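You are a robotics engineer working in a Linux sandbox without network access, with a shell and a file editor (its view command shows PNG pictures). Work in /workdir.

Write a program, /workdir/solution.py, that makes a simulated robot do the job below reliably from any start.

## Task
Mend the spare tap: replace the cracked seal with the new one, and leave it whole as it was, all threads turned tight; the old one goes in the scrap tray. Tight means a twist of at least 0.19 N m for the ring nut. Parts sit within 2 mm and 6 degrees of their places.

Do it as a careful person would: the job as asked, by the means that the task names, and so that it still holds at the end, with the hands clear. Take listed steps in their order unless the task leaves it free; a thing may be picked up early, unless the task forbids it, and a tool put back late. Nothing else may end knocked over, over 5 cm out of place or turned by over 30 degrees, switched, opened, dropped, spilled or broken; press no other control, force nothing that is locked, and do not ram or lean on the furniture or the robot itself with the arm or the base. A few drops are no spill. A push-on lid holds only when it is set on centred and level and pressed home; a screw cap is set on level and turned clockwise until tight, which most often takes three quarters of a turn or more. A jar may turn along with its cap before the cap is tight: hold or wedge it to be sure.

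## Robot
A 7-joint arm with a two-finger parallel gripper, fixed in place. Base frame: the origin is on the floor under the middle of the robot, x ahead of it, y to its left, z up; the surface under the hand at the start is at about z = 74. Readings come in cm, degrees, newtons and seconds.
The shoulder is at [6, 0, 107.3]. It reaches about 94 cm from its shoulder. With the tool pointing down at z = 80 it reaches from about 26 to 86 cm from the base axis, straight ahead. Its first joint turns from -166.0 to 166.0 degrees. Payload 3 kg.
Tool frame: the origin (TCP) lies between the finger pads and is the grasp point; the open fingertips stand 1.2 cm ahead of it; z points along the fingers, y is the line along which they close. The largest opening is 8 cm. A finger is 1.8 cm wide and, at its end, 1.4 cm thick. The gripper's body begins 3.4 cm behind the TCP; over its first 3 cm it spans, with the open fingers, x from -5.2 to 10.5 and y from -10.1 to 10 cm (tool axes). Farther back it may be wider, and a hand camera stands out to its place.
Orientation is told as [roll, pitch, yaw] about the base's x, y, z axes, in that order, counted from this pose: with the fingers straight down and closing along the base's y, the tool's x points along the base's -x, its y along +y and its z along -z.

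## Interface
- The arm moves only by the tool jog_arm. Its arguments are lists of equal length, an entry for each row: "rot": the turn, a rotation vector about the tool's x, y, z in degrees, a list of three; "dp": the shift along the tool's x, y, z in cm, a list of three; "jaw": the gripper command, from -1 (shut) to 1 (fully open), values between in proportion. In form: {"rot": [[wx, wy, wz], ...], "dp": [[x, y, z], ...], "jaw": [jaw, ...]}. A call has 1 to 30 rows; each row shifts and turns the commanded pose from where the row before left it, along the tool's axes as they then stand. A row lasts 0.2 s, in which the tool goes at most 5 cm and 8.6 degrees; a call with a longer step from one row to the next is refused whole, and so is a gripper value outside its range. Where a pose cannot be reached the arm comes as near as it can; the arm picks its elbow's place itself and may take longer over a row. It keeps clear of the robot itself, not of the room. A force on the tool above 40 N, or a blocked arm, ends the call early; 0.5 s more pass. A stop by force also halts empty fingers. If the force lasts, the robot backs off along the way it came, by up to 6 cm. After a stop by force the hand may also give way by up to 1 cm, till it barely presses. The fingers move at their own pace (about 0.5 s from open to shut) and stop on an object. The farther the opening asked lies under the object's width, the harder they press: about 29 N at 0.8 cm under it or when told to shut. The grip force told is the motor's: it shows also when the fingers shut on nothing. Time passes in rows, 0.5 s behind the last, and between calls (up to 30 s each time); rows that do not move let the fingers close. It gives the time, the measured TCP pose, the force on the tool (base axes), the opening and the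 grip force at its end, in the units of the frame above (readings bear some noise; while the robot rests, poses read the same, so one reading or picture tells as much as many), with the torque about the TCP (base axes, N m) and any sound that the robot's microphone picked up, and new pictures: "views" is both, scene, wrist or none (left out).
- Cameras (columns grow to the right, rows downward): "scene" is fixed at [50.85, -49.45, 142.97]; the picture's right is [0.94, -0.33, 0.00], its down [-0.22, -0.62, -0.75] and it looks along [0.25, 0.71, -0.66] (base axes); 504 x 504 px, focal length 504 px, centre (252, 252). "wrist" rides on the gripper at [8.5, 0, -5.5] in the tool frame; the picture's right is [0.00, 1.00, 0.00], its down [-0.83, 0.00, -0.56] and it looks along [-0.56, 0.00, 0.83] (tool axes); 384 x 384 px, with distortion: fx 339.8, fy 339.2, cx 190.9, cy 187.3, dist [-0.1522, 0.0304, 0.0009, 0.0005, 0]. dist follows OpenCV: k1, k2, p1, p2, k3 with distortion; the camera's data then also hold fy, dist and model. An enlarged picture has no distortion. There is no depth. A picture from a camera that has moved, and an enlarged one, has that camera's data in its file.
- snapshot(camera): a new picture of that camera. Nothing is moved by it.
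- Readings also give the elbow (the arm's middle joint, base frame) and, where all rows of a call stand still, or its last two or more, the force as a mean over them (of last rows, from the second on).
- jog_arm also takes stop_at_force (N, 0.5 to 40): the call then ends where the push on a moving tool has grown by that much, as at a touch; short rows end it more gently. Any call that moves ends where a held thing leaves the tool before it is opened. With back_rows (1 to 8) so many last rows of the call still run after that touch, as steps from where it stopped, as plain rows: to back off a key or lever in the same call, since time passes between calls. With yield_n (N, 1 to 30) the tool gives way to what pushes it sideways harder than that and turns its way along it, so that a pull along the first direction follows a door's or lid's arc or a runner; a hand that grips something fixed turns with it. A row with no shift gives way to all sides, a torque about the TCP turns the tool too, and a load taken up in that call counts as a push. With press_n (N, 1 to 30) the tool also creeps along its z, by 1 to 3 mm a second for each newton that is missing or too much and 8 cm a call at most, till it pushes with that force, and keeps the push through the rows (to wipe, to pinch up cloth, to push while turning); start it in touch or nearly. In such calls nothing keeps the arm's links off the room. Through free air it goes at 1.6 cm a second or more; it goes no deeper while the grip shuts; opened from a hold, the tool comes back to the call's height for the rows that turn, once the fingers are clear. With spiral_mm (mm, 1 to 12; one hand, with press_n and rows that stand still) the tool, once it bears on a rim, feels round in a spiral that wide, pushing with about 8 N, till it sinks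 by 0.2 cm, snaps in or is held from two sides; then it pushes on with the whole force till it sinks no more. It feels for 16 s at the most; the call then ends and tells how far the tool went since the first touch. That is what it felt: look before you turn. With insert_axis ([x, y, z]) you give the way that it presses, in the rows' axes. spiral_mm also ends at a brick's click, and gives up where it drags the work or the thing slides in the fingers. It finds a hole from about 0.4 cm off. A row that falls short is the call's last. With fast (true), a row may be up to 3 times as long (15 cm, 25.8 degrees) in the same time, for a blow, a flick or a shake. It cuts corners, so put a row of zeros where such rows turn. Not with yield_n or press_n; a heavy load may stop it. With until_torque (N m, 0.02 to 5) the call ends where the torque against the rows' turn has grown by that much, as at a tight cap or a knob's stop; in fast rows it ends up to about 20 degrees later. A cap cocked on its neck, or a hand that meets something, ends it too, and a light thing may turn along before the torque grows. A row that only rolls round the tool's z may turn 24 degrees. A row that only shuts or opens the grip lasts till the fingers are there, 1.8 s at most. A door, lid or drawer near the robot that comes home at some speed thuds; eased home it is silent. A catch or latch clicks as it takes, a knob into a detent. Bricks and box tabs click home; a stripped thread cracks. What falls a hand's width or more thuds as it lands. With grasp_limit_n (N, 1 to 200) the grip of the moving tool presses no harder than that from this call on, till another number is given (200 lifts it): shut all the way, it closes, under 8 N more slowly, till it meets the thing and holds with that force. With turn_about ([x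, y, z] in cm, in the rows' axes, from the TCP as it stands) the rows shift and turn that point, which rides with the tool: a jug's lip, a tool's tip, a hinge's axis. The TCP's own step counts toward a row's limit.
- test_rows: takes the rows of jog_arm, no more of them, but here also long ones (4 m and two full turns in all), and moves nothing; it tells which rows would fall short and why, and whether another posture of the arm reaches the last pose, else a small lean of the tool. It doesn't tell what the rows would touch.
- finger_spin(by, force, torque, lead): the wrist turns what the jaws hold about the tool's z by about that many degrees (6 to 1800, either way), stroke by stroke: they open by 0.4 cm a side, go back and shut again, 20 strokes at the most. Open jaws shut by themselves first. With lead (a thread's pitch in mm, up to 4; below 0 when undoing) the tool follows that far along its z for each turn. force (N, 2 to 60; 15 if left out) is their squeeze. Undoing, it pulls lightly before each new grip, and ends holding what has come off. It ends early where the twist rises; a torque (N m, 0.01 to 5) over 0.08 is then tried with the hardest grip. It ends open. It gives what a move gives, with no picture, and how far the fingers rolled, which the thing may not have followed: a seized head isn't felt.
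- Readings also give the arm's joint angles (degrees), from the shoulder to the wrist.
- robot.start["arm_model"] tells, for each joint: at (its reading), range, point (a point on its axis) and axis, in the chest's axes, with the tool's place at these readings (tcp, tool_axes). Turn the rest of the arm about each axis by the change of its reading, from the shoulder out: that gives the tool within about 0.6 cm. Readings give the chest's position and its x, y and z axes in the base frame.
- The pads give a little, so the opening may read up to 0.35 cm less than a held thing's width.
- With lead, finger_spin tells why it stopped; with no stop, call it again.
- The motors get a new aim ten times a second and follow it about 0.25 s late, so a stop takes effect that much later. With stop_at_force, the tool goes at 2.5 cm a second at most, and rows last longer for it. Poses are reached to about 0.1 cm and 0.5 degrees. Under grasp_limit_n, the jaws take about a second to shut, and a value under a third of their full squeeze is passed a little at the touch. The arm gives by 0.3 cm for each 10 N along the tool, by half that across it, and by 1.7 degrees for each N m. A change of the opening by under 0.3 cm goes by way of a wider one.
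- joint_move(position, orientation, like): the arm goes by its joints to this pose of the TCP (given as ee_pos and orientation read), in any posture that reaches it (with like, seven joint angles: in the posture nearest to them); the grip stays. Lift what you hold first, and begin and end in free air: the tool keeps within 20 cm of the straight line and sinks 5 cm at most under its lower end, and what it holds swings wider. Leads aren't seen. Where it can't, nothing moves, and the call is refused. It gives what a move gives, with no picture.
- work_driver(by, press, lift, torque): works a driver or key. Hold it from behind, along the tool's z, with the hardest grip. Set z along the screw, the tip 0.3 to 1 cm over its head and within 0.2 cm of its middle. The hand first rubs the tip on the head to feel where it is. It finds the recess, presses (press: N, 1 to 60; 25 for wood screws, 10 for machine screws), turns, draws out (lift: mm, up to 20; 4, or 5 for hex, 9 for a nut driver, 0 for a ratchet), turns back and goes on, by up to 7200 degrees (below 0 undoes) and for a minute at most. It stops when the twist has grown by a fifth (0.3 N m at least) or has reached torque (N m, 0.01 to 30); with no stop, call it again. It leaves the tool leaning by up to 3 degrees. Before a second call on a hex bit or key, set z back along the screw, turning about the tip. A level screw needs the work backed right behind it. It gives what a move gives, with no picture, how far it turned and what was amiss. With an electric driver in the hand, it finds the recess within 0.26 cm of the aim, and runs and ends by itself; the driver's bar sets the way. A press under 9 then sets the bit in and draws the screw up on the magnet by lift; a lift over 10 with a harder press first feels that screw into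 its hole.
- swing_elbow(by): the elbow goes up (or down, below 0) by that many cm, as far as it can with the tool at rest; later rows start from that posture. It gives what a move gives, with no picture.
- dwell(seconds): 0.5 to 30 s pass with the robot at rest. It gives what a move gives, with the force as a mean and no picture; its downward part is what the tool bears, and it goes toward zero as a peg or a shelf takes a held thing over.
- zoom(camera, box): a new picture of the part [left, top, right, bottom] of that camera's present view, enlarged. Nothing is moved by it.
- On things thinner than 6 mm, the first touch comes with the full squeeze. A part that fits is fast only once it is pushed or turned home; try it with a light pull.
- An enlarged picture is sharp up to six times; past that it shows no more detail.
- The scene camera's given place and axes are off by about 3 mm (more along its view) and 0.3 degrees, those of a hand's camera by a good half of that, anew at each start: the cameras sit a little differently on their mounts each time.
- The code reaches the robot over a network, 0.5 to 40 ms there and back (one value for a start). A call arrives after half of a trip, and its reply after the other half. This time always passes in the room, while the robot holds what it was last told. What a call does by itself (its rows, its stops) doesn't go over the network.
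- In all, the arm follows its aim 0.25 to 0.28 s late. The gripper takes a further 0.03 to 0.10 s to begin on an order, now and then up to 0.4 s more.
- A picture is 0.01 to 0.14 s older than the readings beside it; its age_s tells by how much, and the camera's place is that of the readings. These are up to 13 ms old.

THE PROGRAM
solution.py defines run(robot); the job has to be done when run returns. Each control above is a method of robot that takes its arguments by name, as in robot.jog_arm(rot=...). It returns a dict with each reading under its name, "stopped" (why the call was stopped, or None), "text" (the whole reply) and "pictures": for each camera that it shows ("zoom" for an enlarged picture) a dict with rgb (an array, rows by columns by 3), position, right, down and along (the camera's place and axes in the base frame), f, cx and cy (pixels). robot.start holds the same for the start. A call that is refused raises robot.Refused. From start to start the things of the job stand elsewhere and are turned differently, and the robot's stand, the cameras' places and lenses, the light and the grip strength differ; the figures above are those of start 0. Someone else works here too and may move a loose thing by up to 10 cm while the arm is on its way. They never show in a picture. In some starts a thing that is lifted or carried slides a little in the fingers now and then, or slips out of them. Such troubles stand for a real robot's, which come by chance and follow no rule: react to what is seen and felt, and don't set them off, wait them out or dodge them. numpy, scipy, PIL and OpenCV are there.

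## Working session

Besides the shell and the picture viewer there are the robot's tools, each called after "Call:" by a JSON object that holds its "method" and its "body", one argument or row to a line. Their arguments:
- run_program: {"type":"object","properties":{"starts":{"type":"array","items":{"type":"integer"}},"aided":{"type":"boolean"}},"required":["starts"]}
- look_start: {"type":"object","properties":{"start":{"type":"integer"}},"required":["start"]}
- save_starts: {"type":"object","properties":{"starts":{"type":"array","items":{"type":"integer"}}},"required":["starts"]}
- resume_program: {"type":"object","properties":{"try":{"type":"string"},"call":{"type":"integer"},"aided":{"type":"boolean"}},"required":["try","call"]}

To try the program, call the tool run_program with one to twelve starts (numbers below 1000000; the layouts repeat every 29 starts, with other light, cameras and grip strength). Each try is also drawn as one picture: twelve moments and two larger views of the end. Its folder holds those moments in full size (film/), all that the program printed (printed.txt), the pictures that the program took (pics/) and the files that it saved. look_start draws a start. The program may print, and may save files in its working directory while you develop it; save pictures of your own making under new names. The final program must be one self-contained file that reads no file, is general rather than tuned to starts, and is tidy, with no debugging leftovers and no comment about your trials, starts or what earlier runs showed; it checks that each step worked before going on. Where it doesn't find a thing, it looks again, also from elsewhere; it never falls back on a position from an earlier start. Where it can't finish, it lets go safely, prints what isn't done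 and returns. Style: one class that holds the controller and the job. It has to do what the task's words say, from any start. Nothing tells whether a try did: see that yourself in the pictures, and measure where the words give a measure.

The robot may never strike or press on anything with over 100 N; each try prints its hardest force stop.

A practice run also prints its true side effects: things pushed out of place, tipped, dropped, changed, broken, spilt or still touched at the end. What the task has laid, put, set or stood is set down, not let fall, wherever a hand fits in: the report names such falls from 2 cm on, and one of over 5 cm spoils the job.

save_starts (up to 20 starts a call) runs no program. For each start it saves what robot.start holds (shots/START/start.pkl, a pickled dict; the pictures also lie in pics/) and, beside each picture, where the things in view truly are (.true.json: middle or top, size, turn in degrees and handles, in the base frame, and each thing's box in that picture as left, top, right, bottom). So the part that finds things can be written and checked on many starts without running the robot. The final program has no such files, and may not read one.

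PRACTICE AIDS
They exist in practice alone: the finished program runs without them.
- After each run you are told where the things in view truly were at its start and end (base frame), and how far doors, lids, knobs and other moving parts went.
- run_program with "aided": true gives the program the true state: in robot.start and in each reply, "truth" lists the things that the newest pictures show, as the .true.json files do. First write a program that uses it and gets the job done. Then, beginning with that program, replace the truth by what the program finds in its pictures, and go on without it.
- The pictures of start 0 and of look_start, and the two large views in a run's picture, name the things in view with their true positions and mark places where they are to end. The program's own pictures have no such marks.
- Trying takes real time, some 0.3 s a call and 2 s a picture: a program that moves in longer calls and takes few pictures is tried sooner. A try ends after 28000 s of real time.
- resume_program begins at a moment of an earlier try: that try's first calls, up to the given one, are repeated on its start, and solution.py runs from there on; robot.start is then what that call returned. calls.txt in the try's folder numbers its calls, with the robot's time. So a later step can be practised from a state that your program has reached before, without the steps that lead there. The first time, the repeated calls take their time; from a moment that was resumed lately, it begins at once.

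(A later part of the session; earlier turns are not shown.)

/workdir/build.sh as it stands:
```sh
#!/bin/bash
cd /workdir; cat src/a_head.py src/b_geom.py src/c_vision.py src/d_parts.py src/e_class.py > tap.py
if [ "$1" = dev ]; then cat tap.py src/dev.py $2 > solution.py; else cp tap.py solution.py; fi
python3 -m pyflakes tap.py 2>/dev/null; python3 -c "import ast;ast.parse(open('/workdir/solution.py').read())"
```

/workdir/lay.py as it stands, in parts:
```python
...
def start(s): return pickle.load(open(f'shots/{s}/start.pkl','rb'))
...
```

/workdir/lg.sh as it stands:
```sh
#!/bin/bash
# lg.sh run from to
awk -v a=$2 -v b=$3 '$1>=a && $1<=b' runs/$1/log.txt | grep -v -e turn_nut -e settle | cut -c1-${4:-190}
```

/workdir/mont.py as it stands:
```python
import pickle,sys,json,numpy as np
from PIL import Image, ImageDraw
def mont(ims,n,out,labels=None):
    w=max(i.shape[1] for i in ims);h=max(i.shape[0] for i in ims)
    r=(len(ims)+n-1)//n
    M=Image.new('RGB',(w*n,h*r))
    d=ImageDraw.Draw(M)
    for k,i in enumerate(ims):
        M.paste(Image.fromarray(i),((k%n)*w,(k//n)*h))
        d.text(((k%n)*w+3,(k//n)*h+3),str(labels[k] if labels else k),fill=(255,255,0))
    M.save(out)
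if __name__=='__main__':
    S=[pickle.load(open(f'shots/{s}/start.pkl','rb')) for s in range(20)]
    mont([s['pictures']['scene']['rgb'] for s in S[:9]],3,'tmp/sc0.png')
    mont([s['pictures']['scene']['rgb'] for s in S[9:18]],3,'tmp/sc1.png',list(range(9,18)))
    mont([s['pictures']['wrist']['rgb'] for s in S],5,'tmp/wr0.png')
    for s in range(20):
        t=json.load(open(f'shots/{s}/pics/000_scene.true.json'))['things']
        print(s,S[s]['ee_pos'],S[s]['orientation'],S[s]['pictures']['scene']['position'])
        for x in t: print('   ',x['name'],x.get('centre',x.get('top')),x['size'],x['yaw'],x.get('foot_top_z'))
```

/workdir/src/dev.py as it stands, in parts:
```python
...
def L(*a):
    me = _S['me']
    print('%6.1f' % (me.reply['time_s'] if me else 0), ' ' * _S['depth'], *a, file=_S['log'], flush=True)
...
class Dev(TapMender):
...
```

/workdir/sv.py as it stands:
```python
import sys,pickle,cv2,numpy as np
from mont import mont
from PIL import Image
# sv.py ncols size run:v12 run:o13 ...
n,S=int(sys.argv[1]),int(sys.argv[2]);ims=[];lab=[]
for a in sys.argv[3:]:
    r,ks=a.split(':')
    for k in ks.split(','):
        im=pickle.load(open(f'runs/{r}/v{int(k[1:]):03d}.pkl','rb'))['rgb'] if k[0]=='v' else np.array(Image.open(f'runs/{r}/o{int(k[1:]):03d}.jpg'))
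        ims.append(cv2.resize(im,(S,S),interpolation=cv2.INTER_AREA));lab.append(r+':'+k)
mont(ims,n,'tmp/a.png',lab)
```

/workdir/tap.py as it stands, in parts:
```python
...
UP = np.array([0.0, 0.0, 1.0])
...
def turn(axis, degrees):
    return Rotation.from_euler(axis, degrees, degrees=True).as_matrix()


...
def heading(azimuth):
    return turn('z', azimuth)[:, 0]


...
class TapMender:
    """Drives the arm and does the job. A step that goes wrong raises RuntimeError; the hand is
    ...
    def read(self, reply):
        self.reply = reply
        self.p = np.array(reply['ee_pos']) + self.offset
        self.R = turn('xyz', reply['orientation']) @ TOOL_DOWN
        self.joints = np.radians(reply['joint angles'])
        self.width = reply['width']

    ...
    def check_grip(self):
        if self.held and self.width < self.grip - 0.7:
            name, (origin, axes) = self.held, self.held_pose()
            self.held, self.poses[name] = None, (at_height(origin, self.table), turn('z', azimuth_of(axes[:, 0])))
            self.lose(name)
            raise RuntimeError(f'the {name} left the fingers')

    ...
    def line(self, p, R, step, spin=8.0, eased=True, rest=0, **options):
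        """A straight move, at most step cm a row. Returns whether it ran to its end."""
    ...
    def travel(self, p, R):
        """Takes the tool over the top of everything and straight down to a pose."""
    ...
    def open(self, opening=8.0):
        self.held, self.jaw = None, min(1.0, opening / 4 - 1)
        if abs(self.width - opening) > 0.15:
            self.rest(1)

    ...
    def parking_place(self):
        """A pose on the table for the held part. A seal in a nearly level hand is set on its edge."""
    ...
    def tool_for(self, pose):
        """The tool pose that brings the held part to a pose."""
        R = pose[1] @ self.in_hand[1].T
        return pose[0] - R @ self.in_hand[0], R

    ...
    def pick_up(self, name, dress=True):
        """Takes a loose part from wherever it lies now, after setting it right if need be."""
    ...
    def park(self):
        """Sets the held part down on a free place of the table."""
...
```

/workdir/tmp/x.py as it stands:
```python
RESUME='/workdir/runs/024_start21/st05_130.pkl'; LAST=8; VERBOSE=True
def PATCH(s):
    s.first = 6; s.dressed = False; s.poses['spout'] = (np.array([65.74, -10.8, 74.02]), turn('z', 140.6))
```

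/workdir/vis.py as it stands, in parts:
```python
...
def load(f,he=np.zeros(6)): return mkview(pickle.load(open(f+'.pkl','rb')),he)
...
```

```bash
cd /workdir && ./lg.sh 029_start21 0 442 200 | grep -v ' fit o'; python3 - <<'E'
import pickle
for k in (1,5,9):
    v=pickle.load(open(f'/workdir/runs/029_start21/v{k:03d}.pkl','rb')); t=v['truth'].get('glide ring'); print(k, t and (t['centre'],t['tilt']))
E
```

```text
 340.8    inspect_tap [77.61 -2.59 74.02] az -178.5 TRUE [77.6, -2.5, 82.2] yaw -89.0 tilt 0 [74.0, 90.4] 
 340.8   seen_on_tap old seal True [77.63 -2.59 78.63] az -178.5 dz 0.11 TRUE [77.7, -2.5, 79.0] yaw -87.0 tilt 0 [78.5, 79.5] 
 354.7    squeeze 12 w 5.05 
 354.7   grasp old seal err [-0.02  0.06  0.06] F [0.0, -0.1, -0.4] [-0.69  0.    0.82] pitch 69.7 w 5.05 q [13, 54, -4, 91, -90, 61, -39] clear 3.0 
 367.9   follow_tray 0.5 [ 63.08 -27.55  74.  ] az 135.2 TRUE [63.1, -27.5, 74.4] yaw 135.0 tilt None  
 367.9   measure_hold old seal {} [-0.72 -0.01  0.85] pitch 71.7 w 5.05 -> [ 62.95 -27.71  92.71] TRUE [63.1, -27.9, 93.2] yaw -102.0 tilt 38 [90.7, 95.6] 
 374.5   STOP [ 62.94 -27.54  76.99] [0.9, 0.5, 0.2] [0.04, 0.01, 0.01] 5.05 stopped in row 7: the force on the tool changed by as much as was aske
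 377.3   release old seal [ 62.92 -27.44  75.87] 
 377.3   confirm old seal True [ 62.8  -26.96  74.42] az 0.0 TRUE [62.8, -26.8, 74.9] yaw -98.0 tilt 0 [74.4, 75.4] 
 377.3  scrap_old_seal ===== [5.4s]
 383.9   inspect_tap [77.63 -2.61 74.02] az -178.5 TRUE [77.6, -2.5, 82.2] yaw -89.0 tilt 0 [74.0, 90.4] 
 392.2   confirm new seal True [65.65  7.23 74.02] az 0.0 TRUE [65.7, 7.3, 74.5] yaw 8.0 tilt 0 [74.0, 75.0] 
 398.7    squeeze 10 w 4.99 
 398.7   grasp new seal err [-0.01 -0.01  0.03] F [0.2, 0.5, -0.2] [-1.06 -0.    1.35] pitch 45.1 w 4.99 q [19, 42, -3, 110, -67, 48, -39] clear 3.2 
 405.4    measure_hold new seal {} [-1.07 -0.03  1.37] pitch 45.0 w 4.99 -> [77.75 -2.56 92.35] TRUE [77.7, -2.5, 92.9] yaw 14.0 tilt 0 [92.4, 93.4] 
 415.2    give_way False [77.49 -2.4  86.66] F [-0.21, 0.17, -0.16] 
 416.5   lower_onto_tap [77.64 -2.59 83.64] F [-0.2, 0.5, 0.2] q [9, 42, -6, 96, -63, 42, -64] 
 417.2   squeeze 4 w 4.99 
 423.6   squeeze 8 w 5.00 
 426.0   give_way True [77.29 -1.98 85.03] F [0.6, -0.92, 0.28] 
 427.6   STOP [77.3  -1.97 84.16] [0.1, -0.8, -0.3] [-0.01, -0.01, 0.01] 5.0 stopped in row 5: the force on the tool changed by as much as was aske
 428.7   give_way False [77.31 -1.98 84.17] F [-0.27, -0.05, -0.15] 
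 431.9    STOP [77.27 -1.98 82.77] [1.0, 0.2, 0.5] [-0.01, 0.0, -0.01] 5.0 stopped in row 14: the force on the tool changed by as much as was ask
 433.0    give_way False [77.28 -1.98 82.77] F [0.36, -0.17, 0.04] 
 433.9    STOP [77.27 -1.98 82.77] [0.6, -0.8, -0.3] [0.03, -0.02, -0.01] 5.0 stopped in row 2: the force on the tool changed by as much as was aske
 436.3    give_way True [77.27 -1.98 82.77] F [0.28, -0.1, 0.37] 
 437.8    STOP [77.32 -1.98 82.51] [-0.2, -0.3, 0.2] [0.0, -0.03, 0.0] 5.0 stopped in row 5: the force on the tool changed by as much as was aske
 438.9    give_way False [77.32 -1.98 82.53] F [-0.21, -0.03, -0.27] 
 440.1    STOP [77.3  -2.   82.32] [-0.9, -0.8, -0.5] [-0.02, 0.0, -0.03] 5.0 stopped in row 3: the force on the tool changed by as much as was aske
 441.2    give_way False [77.31 -2.   82.33] F [-0.19, -0.39, -0.3] 
 441.2    !! press_home RuntimeError('the new seal stands proud of its seat')
 441.2   !! fit_new_seal RuntimeError('the new seal stands proud of its seat')
1 ([65.8, -10.8, 79.5], 0)
5 ([65.8, -10.8, 79.5], 0)
9 ([65.8, -10.8, 79.5], 0)
```

```bash
cd /workdir && cat > tmp/drop2.py <<'E'
_rng = None; _done = set()
_park = Dev.park if 'park' in Dev.__dict__ else TapMender.park
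def _drop(s):
    global _rng
    name = s.held
    if name in _done or name not in WHICH or name in s.lost: return _park(s)
    _done.add(name)
    _rng = _rng or np.random.default_rng(int(abs(s.robot.start['ee_pos'][1]) * 1000 + s.robot.start['pictures']['scene']['rgb'].sum()))
    spot, axes = s.parking_place()
    p, R = s.tool_for((spot + WHICH[name] * UP, axes))
    s.travel(p, R)
    a = _rng.uniform(20, 55) * (1 if name == 'lever' else _rng.choice([-1, 1]))
    if name == 'spout': a *= 0.2
    R = R @ turn('y', a) @ turn('x', _rng.uniform(-10, 10) * (3 if name in ('spout', 'lever') else 1))
    s.line(p, R, 4)
    d = R.T @ heading(_rng.uniform(0, 360)) * _rng.uniform(0, 1.0)
    s.jaw = 1.0
    s.read(s.robot.jog_arm(rot=[[0, 0, 0]] * 5, dp=[d.tolist()] * 5, jaw=[-1, -1, 1, 1, 1]))
    s.width = 0; L('DROP', name, '%.0f' % a)
    s.check_grip()
Dev.park = _drop
_to = Dev.take_off
def _take(s, name):
    _to(s, name)
    if name == 'spout' and not s.dressed:
        s.pick_up('spout'); s.park()
Dev.take_off = _take
E
(echo "LAST=5; WHICH={'lever':9,'cover':15,'nut':15,'spout':10}"; cat tmp/drop2.py) > tmp/x.py; ./build.sh dev tmp/x.py
```

```text
(no output)
```

Call:
{"method": "run_program", "body": {
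  "starts": [4,7,10,12,27,28],
  "aided": true
}}

```text
start 4: the program ran to its end; ended at 236 s after 120 calls; force stops 0; side effects: mt lever on the floor; picture: runs/030_start4/film.png
truly, at the start (base frame, cm): tap body middle [66.6, 19.5, 82.2], turned -127.0 degrees; new seal middle [55.2, -0.2, 74.5], turned 50.0 degrees; tap spout middle [61.6, 23.2, 82.7], turned -127.0 degrees; glide ring middle [66.5, 19.5, 85.0], turned -127.0 degrees; cover ring middle [66.6, 19.5, 87.9], turned -127.0 degrees; tap lever middle [64.4, 21.1, 90.0], turned -127.0 degrees; ring nut middle [66.6, 19.5, 86.4], turned -127.0 degrees; cracked seal middle [66.6, 19.5, 79.0], turned -127.0 degrees; scrap top [68.8, -6.2, 74.4], turned -59.0 degrees
truly, at the end (base frame, cm): tap body middle [66.6, 19.5, 82.2], turned -127.0 degrees; new seal middle [55.2, -0.2, 74.5], turned 50.0 degrees; tap spout middle [61.6, 23.2, 82.7], turned -127.0 degrees; glide ring middle [66.5, 19.5, 85.0], turned -127.0 degrees; cover ring middle [66.6, 19.5, 87.9], turned -127.0 degrees; tap lever middle [35.1, 35.6, 1.4], turned -75.0 degrees; ring nut middle [66.6, 19.5, 86.4], turned -127.0 degrees; cracked seal middle [66.6, 19.5, 79.0], turned -127.0 degrees; scrap top [68.8, -6.2, 74.4], turned -59.0 degrees; scrap tray middle [68.8, -6.2, 75.2], turned -59.0 degrees; soap bottle middle [60.0, -34.0, 79.4], turned -90.0 degrees; leaflet middle [91.8, 10.5, 87.3], turned -86.0 degrees; pump collar middle [51.0, -37.0, 75.4], turned -90.0 degrees; pump spring middle [68.0, -40.3, 76.7], turned -90.0 degrees; pump piston middle [74.0, -40.3, 77.5], turned -90.0 degrees; pump barrel middle [74.0, -45.5, 81.4], turned -90.0 degrees
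Trying to take off the lever: the lever left the fingers
Trying to take off the lever: the fingers shut to 0.0 cm instead of on the lever
Trying to take off the lever: the fingers shut to 0.0 cm instead of on the lever
Trying to take off the lever: the fingers shut to 0.0 cm instead of on the lever
Not done: take off the lever; take off the cover; take off the nut; take off the spout

start 7: the program ran to its end; ended at 177 s after 102 calls; force stops 0; side effects: none; picture: runs/030_start7/film.png
truly, at the start (base frame, cm): tap body middle [9.0, 69.9, 82.2], turned -100.0 degrees; new seal middle [14.8, 49.7, 74.5], turned 22.0 degrees; tap spout middle [2.9, 71.0, 82.7], turned -100.0 degrees; glide ring middle [8.9, 70.0, 85.0], turned -100.0 degrees; cover ring middle [9.0, 69.9, 87.9], turned -100.0 degrees; tap lever middle [6.3, 70.4, 90.0], turned -100.0 degrees; ring nut middle [9.0, 69.9, 86.4], turned -100.0 degrees; cracked seal middle [9.0, 69.9, 79.0], turned -100.0 degrees; scrap top [28.8, 61.8, 74.4], turned -57.0 degrees
truly, at the end (base frame, cm): tap body middle [9.0, 69.9, 82.2], turned -100.0 degrees; new seal middle [14.8, 49.7, 74.5], turned 22.0 degrees; tap spout middle [2.9, 71.0, 82.7], turned -100.0 degrees; glide ring middle [8.9, 69.9, 85.0], turned -100.0 degrees; cover ring middle [9.0, 69.9, 87.9], turned -100.0 degrees; tap lever middle [24.7, 53.0, 75.4], turned 72.0 degrees; ring nut middle [9.0, 69.9, 86.4], turned -100.0 degrees; cracked seal middle [9.0, 69.9, 79.0], turned -100.0 degrees; scrap tray middle [29.4, 66.1, 75.2], turned -54.0 degrees; leaflet middle [32.1, 93.4, 87.3], turned -53.0 degrees
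Trying to take off the lever: the lever left the fingers
Trying to take off the lever: the hand met something on its way down to the lever
Trying to take off the lever: the hand met something on its way down to the lever
Trying to take off the lever: the hand met something on its way down to the lever
Not done: take off the lever; take off the cover; take off the nut; take off the spout

start 10: the program ran to its end; ended at 179 s after 116 calls; force stops 2, the hardest at 40 N; side effects: none; picture: runs/030_start10/film.png
truly, at the start (base frame, cm): tap body middle [71.8, 10.5, 82.2], turned -61.0 degrees; new seal middle [55.6, -10.6, 74.5], turned 96.0 degrees; tap spout middle [66.3, 7.5, 82.7], turned -61.0 degrees; glide ring middle [71.7, 10.5, 85.0], turned -61.0 degrees; cover ring middle [71.8, 10.5, 87.9], turned -61.0 degrees; tap lever middle [69.3, 9.2, 90.0], turned -61.0 degrees; ring nut middle [71.8, 10.5, 86.4], turned -61.0 degrees; cracked seal middle [71.8, 10.5, 79.0], turned -61.0 degrees; scrap top [69.6, -13.0, 74.4], turned 15.0 degrees
truly, at the end (base frame, cm): tap body middle [71.8, 10.5, 82.2], turned -61.0 degrees; new seal middle [55.6, -10.6, 74.5], turned 96.0 degrees; tap spout middle [66.3, 7.5, 82.7], turned -61.0 degrees; glide ring middle [71.7, 10.5, 85.0], turned -61.0 degrees; cover ring middle [57.0, 35.3, 74.7], turned -44.0 degrees; tap lever middle [61.4, 25.0, 75.4], turned -56.0 degrees; ring nut middle [71.8, 10.5, 86.4], turned -61.0 degrees; cracked seal middle [71.8, 10.5, 79.0], turned -61.0 degrees; scrap top [69.6, -13.0, 74.4], turned 15.0 degrees
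Trying to take off the lever: the lever left the fingers
Trying to take off the cover: the cover left the fingers
Trying to take off the cover: the arm was stopped on its way (stopped in row 3: the force on the tool passed its limit at 40 N (the readings are from after the stop); the commanded pose is now the measured one)
Trying to take off the cover: the arm was stopped on its way (stopped in row 2: the arm was blocked; the commanded pose is now the measured one)
Trying to take off the cover: the arm was stopped on its way (stopped in row 1: the arm was blocked; the commanded pose is now the measured one)
Not done: take off the cover; take off the nut; take off the spout

start 12: the program ran to its end; ended at 2309 s after 1156 calls; force stops 0; side effects: mt glide on the floor; picture: runs/030_start12/film.png
truly, at the start (base frame, cm): tap body middle [70.2, 22.4, 82.2], turned -51.0 degrees; new seal middle [51.5, -0.4, 74.5], turned -95.0 degrees; tap spout middle [65.4, 18.5, 82.7], turned -51.0 degrees; glide ring middle [70.2, 22.4, 85.0], turned -51.0 degrees; cover ring middle [70.2, 22.4, 87.9], turned -51.0 degrees; tap lever middle [68.0, 20.7, 90.0], turned -51.0 degrees; ring nut middle [70.2, 22.4, 86.4], turned -51.0 degrees; cracked seal middle [70.2, 22.4, 79.0], turned -51.0 degrees; scrap top [70.2, -4.2, 74.4], turned -36.0 degrees; scrap tray middle [70.2, -4.2, 75.2], turned -36.0 degrees
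truly, at the end (base frame, cm): tap body middle [70.2, 22.4, 82.2], turned -51.0 degrees; new seal middle [51.5, -0.4, 74.5], turned -95.0 degrees; tap spout middle [72.9, 41.5, 77.2], turned -120.0 degrees; cover ring middle [52.2, 42.5, 74.7], turned -153.0 degrees; tap lever middle [49.6, 24.1, 75.4], turned -31.0 degrees; ring nut middle [54.1, -11.4, 74.8], turned -72.0 degrees; cracked seal middle [70.2, 22.5, 79.0], turned -51.0 degrees; scrap top [70.2, -4.2, 74.4], turned -36.0 degrees; leaflet middle [95.8, 8.7, 87.3], turned -83.0 degrees
Trying to take off the lever: the lever left the fingers
Trying to take off the lever: the lever is not to be seen
Trying to take off the cover: the cover left the fingers
Trying to take off the nut: the nut left the fingers
Trying to take off the spout: the spout left the fingers
Trying to take off the spout: the spout could not be picked up
Trying to take off the spout: the spout could not be picked up
Trying to take off the spout: the spout could not be picked up
Not done: take off the spout

start 27: the program ran to its end; ended at 760 s after 355 calls; force stops 0; side effects: none; picture: runs/030_start27/film.png
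truly, at the start (base frame, cm): tap body middle [69.0, 18.7, 82.2], turned -91.0 degrees; new seal middle [57.0, 20.0, 74.5], turned -116.0 degrees; tap spout middle [62.8, 18.8, 82.7], turned -91.0 degrees; glide ring middle [69.0, 18.7, 85.0], turned -91.0 degrees; cover ring middle [69.0, 18.7, 87.9], turned -91.0 degrees; tap lever middle [66.3, 18.8, 90.0], turned -91.0 degrees; ring nut middle [69.0, 18.7, 86.4], turned -91.0 degrees; cracked seal middle [69.0, 18.7, 79.0], turned -91.0 degrees; scrap top [58.8, -0.9, 74.4], turned -59.0 degrees; scrap tray middle [58.8, -0.9, 75.2], turned -59.0 degrees
truly, at the end (base frame, cm): tap body middle [69.0, 18.7, 82.2], turned -91.0 degrees; new seal middle [57.0, 20.0, 74.5], turned -116.0 degrees; tap spout middle [62.8, 18.8, 82.7], turned -91.0 degrees; glide ring middle [69.0, 18.7, 85.0], turned -91.0 degrees; cover ring middle [69.0, 18.7, 87.9], turned -91.0 degrees; tap lever middle [61.1, 33.7, 75.4], turned 122.0 degrees; ring nut middle [69.0, 18.7, 86.4], turned -91.0 degrees; cracked seal middle [69.0, 18.7, 79.0], turned -91.0 degrees; scrap top [58.8, -0.9, 74.4], turned -59.0 degrees; leaflet middle [93.2, 4.6, 87.3], turned -77.0 degrees; scrap tray middle [58.8, -0.9, 75.2], turned -59.0 degrees
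Trying to take off the lever: the lever left the fingers
Trying to take off the lever: the lever could not be picked up
Trying to take off the lever: the lever could not be picked up
Trying to take off the lever: the arm cannot reach its place
Not done: take off the lever; take off the cover; take off the nut; take off the spout

start 28: the program ran to its end; ended at 175 s after 103 calls; force stops 0; side effects: none; picture: runs/030_start28/film.png
truly, at the start (base frame, cm): tap body middle [23.5, 66.7, 82.2], turned -64.0 degrees; new seal middle [46.0, 72.1, 74.5], turned -27.0 degrees; tap spout middle [18.0, 64.0, 82.7], turned -64.0 degrees; glide ring middle [23.5, 66.7, 85.0], turned -64.0 degrees; cover ring middle [23.5, 66.7, 87.9], turned -64.0 degrees; tap lever middle [21.0, 65.5, 90.0], turned -64.0 degrees; ring nut middle [23.5, 66.7, 86.4], turned -64.0 degrees; cracked seal middle [23.5, 66.7, 79.0], turned -64.0 degrees; scrap top [42.2, 56.0, 74.4], turned -64.0 degrees
truly, at the end (base frame, cm): tap body middle [23.5, 66.7, 82.2], turned -64.0 degrees; new seal middle [46.0, 72.1, 74.5], turned -27.0 degrees; tap spout middle [18.0, 64.0, 82.7], turned -64.0 degrees; glide ring middle [23.5, 66.7, 85.0], turned -64.0 degrees; cover ring middle [23.5, 66.8, 87.9], turned -65.0 degrees; tap lever middle [23.5, 54.3, 75.4], turned -78.0 degrees; ring nut middle [23.5, 66.7, 86.4], turned -64.0 degrees; cracked seal middle [23.5, 66.7, 79.0], turned -64.0 degrees; scrap top [42.2, 56.0, 74.4], turned -64.0 degrees; scrap tray middle [42.2, 56.0, 75.2], turned -64.0 degrees; soap bottle middle [55.9, 36.1, 79.4], turned -45.0 degrees; pump collar middle [51.6, 27.6, 75.4], turned -45.0 degrees
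Trying to take off the lever: the lever left the fingers
Trying to take off the lever: the hand met something on its way down to the lever
Trying to take off the lever: the hand met something on its way down to the lever
Trying to take off the lever: the hand met something on its way down to the lever
Not done: take off the lever; take off the cover; take off the nut; take off the spout
```

```bash
cd /workdir; for s in 4 7 28; do echo "== $s"; sed -n '/DROP/,$p' runs/030_start$s/log.txt | grep -v ' fit o' | cut -c1-200 | head -n 22; done
```

```text
== 4
  84.7   DROP lever 41
  84.7   !! take_off RuntimeError('the lever left the fingers')
  89.6  clear_hand  
  94.9  inspect_tap [66.57 19.57 73.97] az 143.7 TRUE [66.6, 19.5, 82.2] yaw -127.0 tilt 0 [74.0, 90.4] 
  98.8    new_things v20 [] 
 105.8     match lever [21, 22] 0.21/0 0.19/180 0.38/90 0.31/90 0.22/4 0.23/161 0.39/93 0.32/88 o007
 105.8    examine lever [69.   -6.   74.37] True [64.96 -6.19 76.29] az -58.1 lean 90 TRUE [35.1, 35.6, 1.4] yaw -75.0 tilt 180 [0.0, 2.8] [19.1s]
 105.8   hunt lever [64.96 -6.19 76.29] az -58.1 TRUE [35.1, 35.6, 1.4] yaw -75.0 tilt 180 [0.0, 2.8] [19.4s]
 135.2     !! grasp_fallen RuntimeError('the fingers shut to 0.0 cm instead of on the lever')
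 135.2    !! stand_up RuntimeError('the fingers shut to 0.0 cm instead of on the lever')
 135.2   !! take_off RuntimeError('the fingers shut to 0.0 cm instead of on the lever')
 139.7  clear_hand  
 144.4  inspect_tap [66.58 19.55 73.97] az 143.7 TRUE [66.6, 19.5, 82.2] yaw -127.0 tilt 0 [74.0, 90.4] 
 148.5    new_things v25 [[90.1, 36.7, 74.0], [102.0, -13.5, 74.0]] 
 155.4     match lever [26, 27] 0.21/0 0.19/180 0.39/90 0.31/90 0.22/4 0.22/163 0.39/93 0.32/89 o011
 155.4    examine lever [69.   -6.   74.37] True [64.89 -6.1  76.29] az -58.1 lean 90 TRUE [35.1, 35.6, 1.4] yaw -75.0 tilt 180 [0.0, 2.8] [17.2s]
 155.4   hunt lever [64.89 -6.1  76.29] az -58.1 TRUE [35.1, 35.6, 1.4] yaw -75.0 tilt 180 [0.0, 2.8] [17.6s]
 182.8     !! grasp_fallen RuntimeError('the fingers shut to 0.0 cm instead of on the lever')
 182.8    !! stand_up RuntimeError('the fingers shut to 0.0 cm instead of on the lever')
 182.8   !! take_off RuntimeError('the fingers shut to 0.0 cm instead of on the lever')
 187.2  clear_hand  
 191.9  inspect_tap [66.6  19.55 73.97] az 143.7 TRUE [66.6, 19.5, 82.2] yaw -127.0 tilt 0 [74.0, 90.4] 
== 7
  91.3   DROP lever 54
  91.3   !! take_off RuntimeError('the lever left the fingers')
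  96.4  clear_hand  
 102.5  inspect_tap [ 9.1  69.94 73.96] az 170.9 TRUE [9.0, 69.9, 82.2] yaw -100.0 tilt 0 [74.0, 90.4] 
 107.0    new_things v20 [[13.5, 80.5, 74.0], [19.4, 72.7, 74.0], [24.8, 52.1, 74.0]] 
 113.9     match lever [21, 22] 0.40/0 0.53/180 0.30/90 0.23/90 o007
 113.9    examine lever [24.82 52.13 73.96] True [27.49 52.09 76.74] az 162.4 lean 180 TRUE [24.7, 53.0, 75.4] yaw 72.0 tilt 180 [74.0, 76.8] [11.2s]
 113.9   hunt lever [27.49 52.09 76.74] az 162.4 TRUE [24.7, 53.0, 75.4] yaw 72.0 tilt 180 [74.0, 76.8] [11.5s]
 132.6     STOP [28.71 51.63 77.95] [-0.2, -0.5, 1.7] [0.07, -0.02, 0.03] 5.82 stopped in row 10: the force on the tool changed by as much as was ask
 132.6     !! grasp_fallen RuntimeError('the hand met something on its way down to the lever')
 132.6    !! stand_up RuntimeError('the hand met something on its way down to the lever')
 132.6   !! take_off RuntimeError('the hand met something on its way down to the lever')
 137.3  clear_hand  
 141.8  inspect_tap [ 9.12 69.93 73.96] az 170.9 TRUE [9.0, 69.9, 82.2] yaw -100.0 tilt 0 [74.0, 90.4] 
 152.3     STOP [28.53 51.75 77.55] [-0.4, 0.0, 2.8] [0.07, -0.01, 0.04] 5.84 stopped in row 10: the force on the tool changed by as much as was ask
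 152.3     !! grasp_fallen RuntimeError('the hand met something on its way down to the lever')
 152.3    !! stand_up RuntimeError('the hand met something on its way down to the lever')
 152.3   !! take_off RuntimeError('the hand met something on its way down to the lever')
 156.9  clear_hand  
 161.4  inspect_tap [ 9.13 69.91 73.96] az 170.9 TRUE [9.0, 69.9, 82.2] yaw -100.0 tilt 0 [74.0, 90.4] 
 172.2     STOP [28.2  51.97 77.05] [0.5, 0.4, 0.0] [-0.02, -0.01, 0.02] 5.79 stopped in row 13: the force on the tool changed by as much as was ask
 172.2     !! grasp_fallen RuntimeError('the hand met something on its way down to the lever')
== 28
  83.9   DROP lever 45
  83.9   !! take_off RuntimeError('the lever left the fingers')
  89.2  clear_hand  
  93.6  inspect_tap [23.7  66.74 73.99] az -154.3 TRUE [23.5, 66.7, 82.2] yaw -64.0 tilt 0 [74.0, 90.4] 
  97.9    new_things v20 [[16.2, 88.5, 74.0], [24.1, 53.6, 74.0], [40.8, 80.4, 74.0]] 
 104.4     match lever [21, 22] 0.56/0 0.44/180 0.22/90 0.31/90 o007
 104.4    examine lever [24.12 53.62 73.99] True [26.29 54.91 73.99] az -167.3 lean 0 TRUE [23.5, 54.3, 75.4] yaw -78.0 tilt 0 [74.0, 76.8] [11.2s]
 104.4   hunt lever [26.29 54.91 73.99] az -167.3 TRUE [23.5, 54.3, 75.4] yaw -78.0 tilt 0 [74.0, 76.8] [11.6s]
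 121.1   confirm lever True [26.32 54.94 73.99] az -168.1 TRUE [23.5, 54.3, 75.4] yaw -78.0 tilt 0 [74.0, 76.8] 
 127.1    STOP [26.42 55.06 84.2 ] [0.1, 0.2, 0.7] [0.01, -0.03, 0.0] 5.87 stopped in row 21: the force on the tool changed by as much as was ask
 127.1    !! grasp RuntimeError('the hand met something on its way down to the lever')
 127.1   !! take_off RuntimeError('the hand met something on its way down to the lever')
 130.8  clear_hand  
 135.9  inspect_tap [23.67 66.76 73.99] az -154.3 TRUE [23.5, 66.7, 82.2] yaw -64.0 tilt 0 [74.0, 90.4] 
 142.6   confirm lever True [26.34 54.93 73.99] az -168.1 TRUE [23.5, 54.3, 75.4] yaw -78.0 tilt 0 [74.0, 76.8] 
 148.8    STOP [26.26 54.97 83.93] [0.9, -4.3, 3.0] [0.58, 0.12, 0.11] 5.88 stopped in row 22: the force on the tool changed by as much as was ask
 148.8    !! grasp RuntimeError('the hand met something on its way down to the lever')
 148.8   !! take_off RuntimeError('the hand met something on its way down to the lever')
 152.8  clear_hand  
 157.9  inspect_tap [23.67 66.78 73.99] az -154.4 TRUE [23.5, 66.7, 82.2] yaw -64.0 tilt 0 [74.0, 90.4] 
 164.9   confirm lever True [26.36 54.94 73.99] az -168.2 TRUE [23.5, 54.3, 75.4] yaw -78.0 tilt 0 [74.0, 76.8] 
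 171.0    STOP [26.41 54.98 83.96] [-0.6, -1.3, 0.9] [0.21, 0.06, 0.01] 5.86 stopped in row 21: the force on the tool changed by as much as was ask
```

```bash
cd /workdir && for s in 10 27; do echo "== $s"; sed -n '/DROP/,$p' runs/030_start$s/log.txt | grep -v -e ' fit o' -e '!! take_off' -e clear_hand -e inspect_tap | cut -c1-190 | head -n 30; done
```

```text
== 10
  84.0   DROP lever 49
  97.2    new_things v20 [[53.9, 24.1, 74.0], [89.8, 42.5, 74.0]] 
 103.6     match lever [21, 22] 0.58/0 0.39/180 0.26/90 0.22/90 o007
 103.6    examine lever [53.88 24.13 74.01] True [55.61 25.86 74.01] az -146.5 lean 0 TRUE [53.5, 24.4, 75.4] yaw -56.0 tilt 0 [74.0, 76.8] [11.3s]
 103.6   hunt lever [55.61 25.86 74.01] az -146.5 TRUE [53.5, 24.4, 75.4] yaw -56.0 tilt 0 [74.0, 76.8] [11.7s]
 119.8   confirm lever True [55.66 25.92 74.01] az -146.1 TRUE [53.5, 24.4, 75.4] yaw -56.0 tilt 0 [74.0, 76.8] 
 126.6   grasp lever err [-0.01 -0.07  0.04] F [-0.1, 0.2, 0.0] [-0.04  0.    1.64] pitch -0.1 w 3.96 q [27, 35, 0, 123, -1, 23, -6] clear 8.8 
 126.6   parking_place ('[63.68 26.51 74.01] az -146.1', 'clear 4.3') 
 133.9   measure_hold lever {} [-0.04 -0.01  1.64] pitch -0.1 w 3.96 -> [63.79 26.63 80.03] TRUE [61.5, 25.0, 81.4] yaw -56.0 tilt 0 [80.0, 82.8] 
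 139.2   STOP [63.59 26.54 75.64] [0.0, -0.1, -0.4] [-0.04, 0.0, -0.02] 3.96 stopped in row 10: the force on the tool changed by as much as was ask
 142.0   release lever [63.64 26.56 74.  ] 
 142.0   confirm lever True [63.6  26.54 74.01] az -146.6 TRUE [61.4, 25.0, 75.4] yaw -56.0 tilt 0 [74.0, 76.8] 
 142.0  take_off lever ===== 
 147.2   seen_on_tap cover True [71.68 10.49 87.22] az -151.3 dz 0.01 TRUE [71.8, 10.5, 87.9] yaw -61.0 tilt 0 [87.2, 88.6] 
 154.8   grasp cover err [ 0.02 -0.01 -0.04] F [-0.2, 0.6, 0.3] [0.   0.   1.36] pitch -0.0 w 4.62 q [10, 33, -1, 100, 1, 47, -45] clear 9.3 
 157.1   parking_place ('[55.67 34.47 74.01] az 73.5', 'clear 3.9') 
 167.1   STOP [57.45 35.54 90.35] [0.1, 1.0, 0.9] [-0.04, -0.02, -0.03] 7.98 stopped in row 5: the arm was blocked; the commanded pose is now the m
 167.1   DROP cover 29
 171.0   STOP [57.43 35.48 92.17] [1.3, 0.2, 0.6] [0.03, 0.04, 0.0] 2.5 stopped in row 4: the force on the tool passed its limit at 40 N (the 
 171.9    STOP [57.57 35.19 93.27] [0.0, 0.0, -0.1] [-0.04, -0.03, 0.04] 2.5 stopped in row 3: the force on the tool passed its limit at 40 N (the 
 171.9    !! swing_over RuntimeError('the arm was stopped on its way (stopped in row 3: the force on the tool passed its limit at 40 N (the read
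 173.8   STOP [57.58 35.15 94.26] [0.1, -0.1, 0.1] [-0.03, -0.04, -0.01] 4.99 stopped in row 3: the arm was blocked; the commanded pose is now the m
 174.7    STOP [57.56 35.05 94.73] [0.9, -0.1, -0.1] [0.03, -0.03, -0.04] 4.99 stopped in row 2: the arm was blocked; the commanded pose is now the m
 174.7    !! swing_over RuntimeError('the arm was stopped on its way (stopped in row 2: the arm was blocked; the commanded pose is now the measu
 176.9   STOP [57.62 34.85 97.74] [0.5, -0.5, -0.3] [0.05, -0.01, -0.02] 7.5 stopped in row 3: the arm was blocked; the commanded pose is now the m
 177.9    STOP [57.76 34.82 98.51] [0.3, -0.3, -0.3] [-0.01, 0.02, 0.01] 7.5 stopped in row 1: the arm was blocked; the commanded pose is now the m
 177.9    !! swing_over RuntimeError('the arm was stopped on its way (stopped in row 1: the arm was blocked; the commanded pose is now the measu
== 27
  80.7   DROP lever 21
  96.0    new_things v20 [[53.2, 33.8, 74.0], [90.0, 55.6, 74.0]] 
 102.6     match lever [21, 22] 0.26/0 0.29/180 0.30/90 0.48/90 o007
 102.6    examine lever [53.25 33.75 73.98] True [55.29 34.97 75.9 ] az -172.8 lean 90 TRUE [52.9, 33.1, 75.5] yaw 0.0 tilt 89 [72.8, 78.3] [10.9s]
 102.6   hunt lever [55.29 34.97 75.9 ] az -172.8 TRUE [52.9, 33.1, 75.5] yaw 0.0 tilt 89 [72.8, 78.3] [11.2s]
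 124.6    grasp_fallen lever (array([-0.99, -0.13,  0.  ]), 0) w 2.76 tcp [55.49 33.67 77.93] F [-0.2, 0.1, -0.5] q [34, 36, 0, 115, -1, 29, 28] 
 145.1   stand_up lever [54.92 41.58 82.02] [7.2s]
 151.3    new_things v23 [[55.7, 35.8, 74.0], [89.7, 56.0, 74.0]] 
 158.1     match lever [24, 25] 0.27/0 0.26/180 0.31/90 0.51/90 o009
 158.1    examine lever [55.74 35.82 73.98] True [56.93 38.43 75.9 ] az -141.8 lean 90 TRUE [55.8, 35.6, 75.5] yaw 30.0 tilt 89 [72.8, 78.3] [10.3s]
 158.1   hunt lever [56.93 38.43 75.9 ] az -141.8 TRUE [55.8, 35.6, 75.5] yaw 30.0 tilt 89 [72.8, 78.3] [11.0s]
 178.2    grasp_fallen lever (array([-0.79, -0.62,  0.  ]), 0) w 2.76 tcp [57.82 37.19 77.91] F [-0.7, 0.5, -0.2] q [36, 40, 0, 106, 0, 33, -3] 
 197.9   stand_up lever [54.72 41.68 81.95] [6.3s]
 204.0    new_things v26 [[56.0, 35.5, 74.0], [89.5, 55.6, 74.0]] 
 210.4     match lever [27, 28] 0.25/0 0.26/180 0.33/90 0.50/90 o011
 210.4    examine lever [56.   35.5  73.98] True [56.53 38.14 75.9 ] az -141.0 lean 90 TRUE [55.5, 35.3, 75.5] yaw 31.0 tilt 89 [72.8, 78.3] [10.1s]
 210.4   hunt lever [56.53 38.14 75.9 ] az -141.0 TRUE [55.5, 35.3, 75.5] yaw 31.0 tilt 89 [72.8, 78.3] [10.6s]
 229.9    grasp_fallen lever (array([-0.78, -0.63,  0.  ]), 0) w 2.75 tcp [57.42 37.07 77.94] F [0.2, -0.2, 0.3] q [37, 40, -1, 107, 1, 34, -4] 
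 248.7   stand_up lever [54.88 41.66 82.12] [6.2s]
 254.7    new_things v29 [[56.1, 35.2, 74.0], [89.7, 56.0, 74.0]] 
 261.2     match lever [30, 31] 0.26/0 0.26/180 0.31/90 0.50/90 o013
 261.2    examine lever [56.1  35.16 73.98] True [56.76 37.91 75.9 ] az -141.4 lean 90 TRUE [55.7, 35.1, 75.5] yaw 31.0 tilt 89 [72.8, 78.3] [11.1s]
 261.2   hunt lever [56.76 37.91 75.9 ] az -141.4 TRUE [55.7, 35.1, 75.5] yaw 31.0 tilt 89 [72.8, 78.3] [11.6s]
 281.9    grasp_fallen lever (array([-0.78, -0.62,  0.  ]), 0) w 2.79 tcp [57.65 36.86 77.87] F [-0.4, -0.3, -0.3] q [35, 40, 1, 107, -1, 33, -3] 
 301.1   stand_up lever [54.91 41.56 82.16] [6.2s]
 307.2    new_things v32 [[56.6, 34.7, 74.0], [89.3, 55.7, 74.0]] 
 313.7     match lever [33, 34] 0.26/0 0.26/180 0.29/90 0.50/90 o015
 313.7    examine lever [56.6  34.7  73.98] True [56.94 37.65 75.9 ] az -139.5 lean 90 TRUE [55.9, 34.7, 75.5] yaw 33.0 tilt 89 [72.8, 78.3] [9.4s]
 313.7   hunt lever [56.94 37.65 75.9 ] az -139.5 TRUE [55.9, 34.7, 75.5] yaw 33.0 tilt 89 [72.8, 78.3] [9.9s]
 332.8    grasp_fallen lever (array([-0.76, -0.65,  0.  ]), 0) w 2.74 tcp [57.93 36.62 77.94] F [-0.3, 0.9, 0.0] q [36, 40, 0, 106, 1, 34, -6] 
```

```bash
cd /workdir && for s in 12; do echo "== $s"; sed -n '/DROP/,$p' runs/030_start$s/log.txt | grep -v -e ' fit o' -e '!! take_off' -e clear_hand -e inspect_tap -e turn_nut -e parking_place -e release -e measure_hold -e 'hunt ' -e STOP | cut -c1-170 | head -n 64; done
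```

```text
== 12
  81.9   DROP lever 47
  94.8    new_things v20 [] 
 103.7     match lever [21, 22] 0.21/0 0.20/180 0.27/90 0.23/90 0.21/5 0.22/179 0.26/93 0.24/89 
 103.7    examine lever [70.   -4.   74.37] False [55.48 34.2  73.97] az -142.4 lean 0 TRUE [68.8, -8.9, 99.4] yaw -14.0 tilt 11 [97.1, 101.7] [18.7s]
 129.7     match lever [23, 24] 0.17/0 0.17/180 0.24/90 0.24/90 0.18/18 0.18/178 0.25/82 0.24/88 
 129.7    examine lever [70.19 22.37 75.17] False [55.48 34.2  73.97] az -142.4 lean 0 TRUE [71.0, 17.3, 99.4] yaw 9.0 tilt 11 [97.1, 101.7] [24.0s]
 157.0    new_things v25 [[78.5, 15.0, 74.0], [82.2, -2.8, 74.0]] 
 165.9     match lever [26, 27] 0.17/0 0.16/180 0.22/90 0.25/90 0.18/26 0.16/176 0.23/95 0.28/82 
 165.9    examine lever [78.53 15.   73.97] False [55.48 34.2  73.97] az -142.4 lean 0 TRUE [78.7, 9.8, 99.3] yaw 1.0 tilt 11 [97.0, 101.6] [15.0s]
 188.5     match lever [28, 29] 0.19/0 0.19/180 0.21/90 0.21/90 0.18/15 0.19/170 0.23/78 0.22/86 
 188.5    examine lever [82.25 -2.75 73.97] False [55.48 34.2  73.97] az -142.4 lean 0 TRUE [81.2, -7.8, 99.3] yaw -13.0 tilt 11 [97.1, 101.5] [16.0s]
 207.3    new_things v30 [[102.7, 34.1, 74.0]] 
 211.3    new_things v31 [] 
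 215.8    new_things v32 [[96.0, 39.8, 74.0]] 
 225.4    new_things v35 [[63.0, 5.3, 74.0], [94.2, 46.4, 74.0]] 
 232.4     match lever [36, 37] 0.39/0 0.55/180 0.24/90 0.22/90 o009
 232.4    examine lever [62.95  5.31 73.97] True [60.73  4.83 76.75] az 30.6 lean 180 TRUE [63.2, 6.3, 75.4] yaw -59.0 tilt 180 [74.0, 76.8] [10.0s]
 252.2    grasp_fallen lever (array([-0.51,  0.86,  0.  ]), 30) w 3.87 tcp [60.48  4.87 75.84] F [1.5, 0.7, -0.4] q [7, 34, 2, 122, 114, 10, -134] 
 281.9   stand_up lever [53.1  29.56 80.1 ] [5.6s]
 287.4    new_things v38 [[50.1, 24.9, 74.0], [81.4, 33.6, 74.0], [94.7, 33.6, 74.0]] 
 294.0     match lever [39, 40] 0.58/0 0.39/180 0.25/90 0.22/90 o011
 294.0    examine lever [50.13 24.87 73.97] True [51.55 26.88 73.97] az -117.6 lean 0 TRUE [50.3, 24.6, 75.4] yaw -29.0 tilt 0 [74.0, 76.8] [10.2s]
 307.6   confirm lever True [51.58 26.91 73.97] az -118.6 TRUE [50.3, 24.6, 75.4] yaw -29.0 tilt 0 [74.0, 76.8] 
 313.8   grasp lever err [ 0.1   0.01 -0.06] F [0.3, 0.3, 0.0] [0.06 0.   1.54] pitch 0.1 w 3.92 q [30, 32, 0, 128, -1, 20, -30] clear 3.5 
 328.9   confirm lever True [56.14 34.36 73.97] az -119.0 TRUE [54.9, 32.0, 75.4] yaw -29.0 tilt 0 [74.0, 76.8] 
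 328.9  take_off lever ===== 
 335.7   seen_on_tap cover True [70.13 22.36 87.22] az -140.9 dz 0.06 TRUE [70.2, 22.4, 87.9] yaw -51.0 tilt 0 [87.2, 88.6] 
 342.2   grasp cover err [-0.03  0.01 -0.05] F [-0.3, -0.2, 0.1] [-0.01 -0.    1.35] pitch 0.0 w 4.61 q [19, 35, 0, 96, 0, 49, -45] clear 8.2 
 355.0   DROP cover 52
 368.0    new_things v48 [[65.0, 33.1, 74.0]] 
 374.7     match cover [49, 50] 0.57/0 0.52/180 0.26/90 o021
 374.7    examine cover [64.97 33.14 73.97] True [65.32 32.93 73.97] az 0.0 lean 0 TRUE [65.4, 33.0, 74.7] yaw -133.0 tilt 0 [74.0, 75.4] [4.3s]
 384.5   confirm cover True [65.34 32.94 73.97] az 0.0 TRUE [65.4, 33.0, 74.7] yaw -133.0 tilt 0 [74.0, 75.4] 
 391.9   grasp cover err [0.01 0.   0.04] F [-0.1, 0.2, -0.5] [0.   0.   1.44] pitch -0.2 w 4.57 q [27, 49, 2, 94, -2, 37, -119] clear 0.7 
 408.1   confirm cover True [52.24 42.41 73.97] az 129.1 TRUE [52.3, 42.5, 74.7] yaw -152.0 tilt 0 [74.0, 75.4] 
 408.1  take_off cover ===== 
 413.2   seen_on_tap nut True [70.17 22.35 85.49] az -140.9 dz 0.02 TRUE [70.2, 22.4, 86.4] yaw -51.0 tilt 0 [85.5, 87.2] 
 420.5   grasp nut err [-0.02  0.02  0.07] F [-3.4, 0.0, 0.5] [ 0.   -0.    1.92] pitch 0.2 w 4.66 q [18, 36, 1, 96, -1, 48, -44] clear 8.2 
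 489.1   nut_is_free True 
 501.4   DROP nut -54
 513.7    new_things v58 [[57.8, 40.0, 74.0]] 
 520.5     match nut [59, 60] 0.66/0 0.31/180 0.24/90 o031
 520.5    examine nut [57.75 40.   73.97] True [56.22 40.08 73.97] az 0.0 lean 0 TRUE [56.3, 40.2, 74.8] yaw -52.0 tilt 0 [74.0, 75.7] [4.7s]
 529.8   confirm nut True [56.21 40.09 73.97] az 0.0 TRUE [56.3, 40.2, 74.8] yaw -52.0 tilt 0 [74.0, 75.7] 
 537.8   grasp nut err [ 0.06  0.01 -0.02] F [0.6, -0.7, -0.5] [-0.03  0.    1.83] pitch 0.0 w 4.66 q [36, 44, 2, 103, -3, 33, -88] clear 0.7 
 566.8   confirm nut True [ 54.08 -11.44  73.97] az 108.9 TRUE [54.1, -11.4, 74.8] yaw -72.0 tilt 0 [74.0, 75.7] 
 566.8  take_off nut ===== 
 572.2   seen_on_tap spout True [70.08 22.28 79.55] az -140.9 dz 0.08 TRUE [65.4, 18.5, 82.6] yaw -51.0 tilt 2 [79.0, 86.1] 
 586.4   grasp spout err [-0.02  0.04 -0.04] F [0.8, -0.2, 0.3] [3.74 0.   5.01] pitch 16.3 w 1.87 q [-14, 35, 29, 118, -27, 17, -185] clear 3.2 
 602.1   DROP spout 5
 614.1    new_things v70 [[73.2, 38.7, 74.0], [104.0, 34.6, 74.0], [106.5, 51.8, 74.0]] 
 622.8     match spout [71, 72] 0.61/0 0.30/90 0.30/90 o043
 622.8    examine spout [73.21 38.67 73.97] True [77.18 33.94 73.97] az 137.0 lean 0 TRUE [72.7, 38.2, 77.2] yaw -132.0 tilt 0 [74.0, 80.4] [11.5s]
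 647.3    grasp spout err [-0.01  0.02  0.03] F [0.1, -0.5, 0.0] [3.77 0.   5.07] pitch 16.0 w 1.87 q [30, 62, 2, 66, -22, 50, -92] clear 4.9 
 669.8     new_things v73 [[73.4, 40.9, 74.0]] 
 677.0      match spout [74, 75] 0.62/0 0.28/90 0.27/90 o045
 677.0     examine spout [73.41 40.89 73.97] True [78.21 38.21 73.97] az 156.0 lean 0 TRUE [72.6, 40.7, 77.2] yaw -113.0 tilt 0 [74.0, 80.4] [10.8s]
 677.0   dress_spout False [13.8s]
 698.7    grasp spout err [-0.03  0.   -0.03] F [-0.5, 0.4, 0.1] [3.82 0.   4.99] pitch 15.8 w 1.84 q [31, 63, 3, 65, -22, 44, -109] clear 4.5 
 717.0     new_things v76 [[73.2, 41.2, 74.0]] 
 725.9      match spout [77, 78] 0.62/0 0.28/90 0.26/90 o047
 725.9     examine spout [73.25 41.25 73.97] True [78.17 38.4  73.97] az 155.9 lean 0 TRUE [72.6, 41.0, 77.2] yaw -113.0 tilt 0 [74.0, 80.4] [11.4s]
 725.9   dress_spout False [14.2s]
 747.4    grasp spout err [ 0.03  0.   -0.04] F [-1.6, -0.7, -0.1] [3.75 0.   4.98] pitch 15.9 w 1.87 q [31, 63, 2, 65, -22, 45, -109] clear 4.0 
```

```bash
cd /workdir && cat runs/02[34]_start*/log.txt | grep ' grasp ' | sed -E 's/^ *[0-9.]+ +grasp (.*) err.*clear (-?[0-9.]+).*/\2 \1/' | sort -n | head -n 12; python3 sv.py 3 400 030_start27:o7 030_start7:v20 030_start28:v20 030_start12:v70 030_start4:o7 030_start10:v20; grep -c . runs/030_start12/log.txt
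```

```text
-1.8 spout
-1.6 spout
-1.5 spout
-1.4 spout
0.5 new seal
0.7 cover
1.8 lever
1.8 new seal
2.0 new seal
2.0 new seal
2.1 spout
2.5 cover
481
```

View /workdir/tmp/a.png

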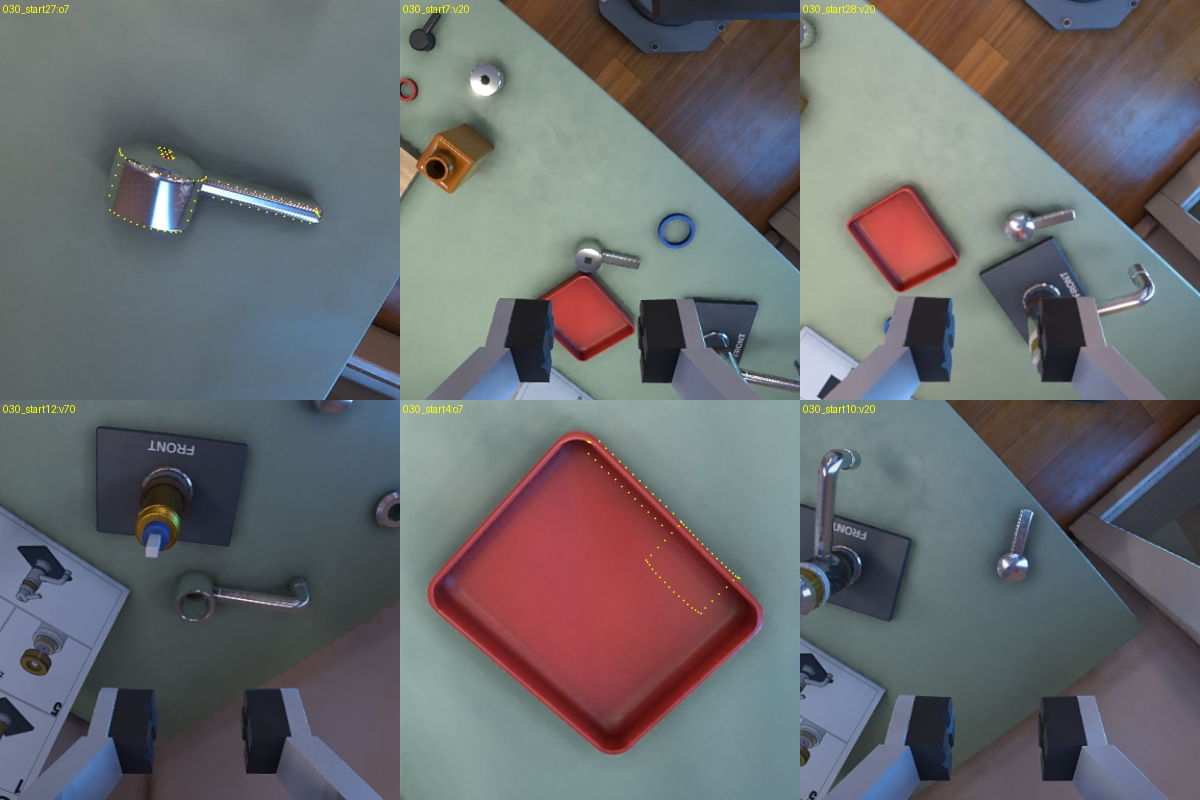

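```bash
cd /workdir && grep -H ' grasp ' runs/02[34]_start*/log.txt | grep 'clear -' | cut -c1-200
```

```text
runs/023_start10/log.txt: 245.2   grasp spout err [0.01 0.02 0.02] F [-0.2, -0.4, 0.7] [ 3.76 -0.    5.04] pitch 15.8 w 1.87 q [-22, 33, 27, 121, -26, 16, -185] clear -1.6 
runs/023_start12/log.txt: 254.1   grasp spout err [ 0.1  -0.01  0.  ] F [-0.1, 0.7, -0.5] [ 3.67 -0.    5.02] pitch 16.2 w 1.84 q [-13, 35, 28, 118, -27, 17, -186] clear -1.8 
runs/023_start3/log.txt: 249.1   grasp spout err [0.01 0.02 0.04] F [-0.3, 0.1, 0.5] [ 3.74 -0.    5.05] pitch 15.9 w 1.86 q [19, 25, -6, 125, 38, 25, 93] clear -1.4 
runs/023_start7/log.txt: 257.5   grasp spout err [-0.05  0.    0.01] F [0.0, -0.4, -0.2] [3.8  0.   5.05] pitch 16.0 w 1.83 q [92, 48, 3, 82, -22, 56, -62] clear -1.5 
```

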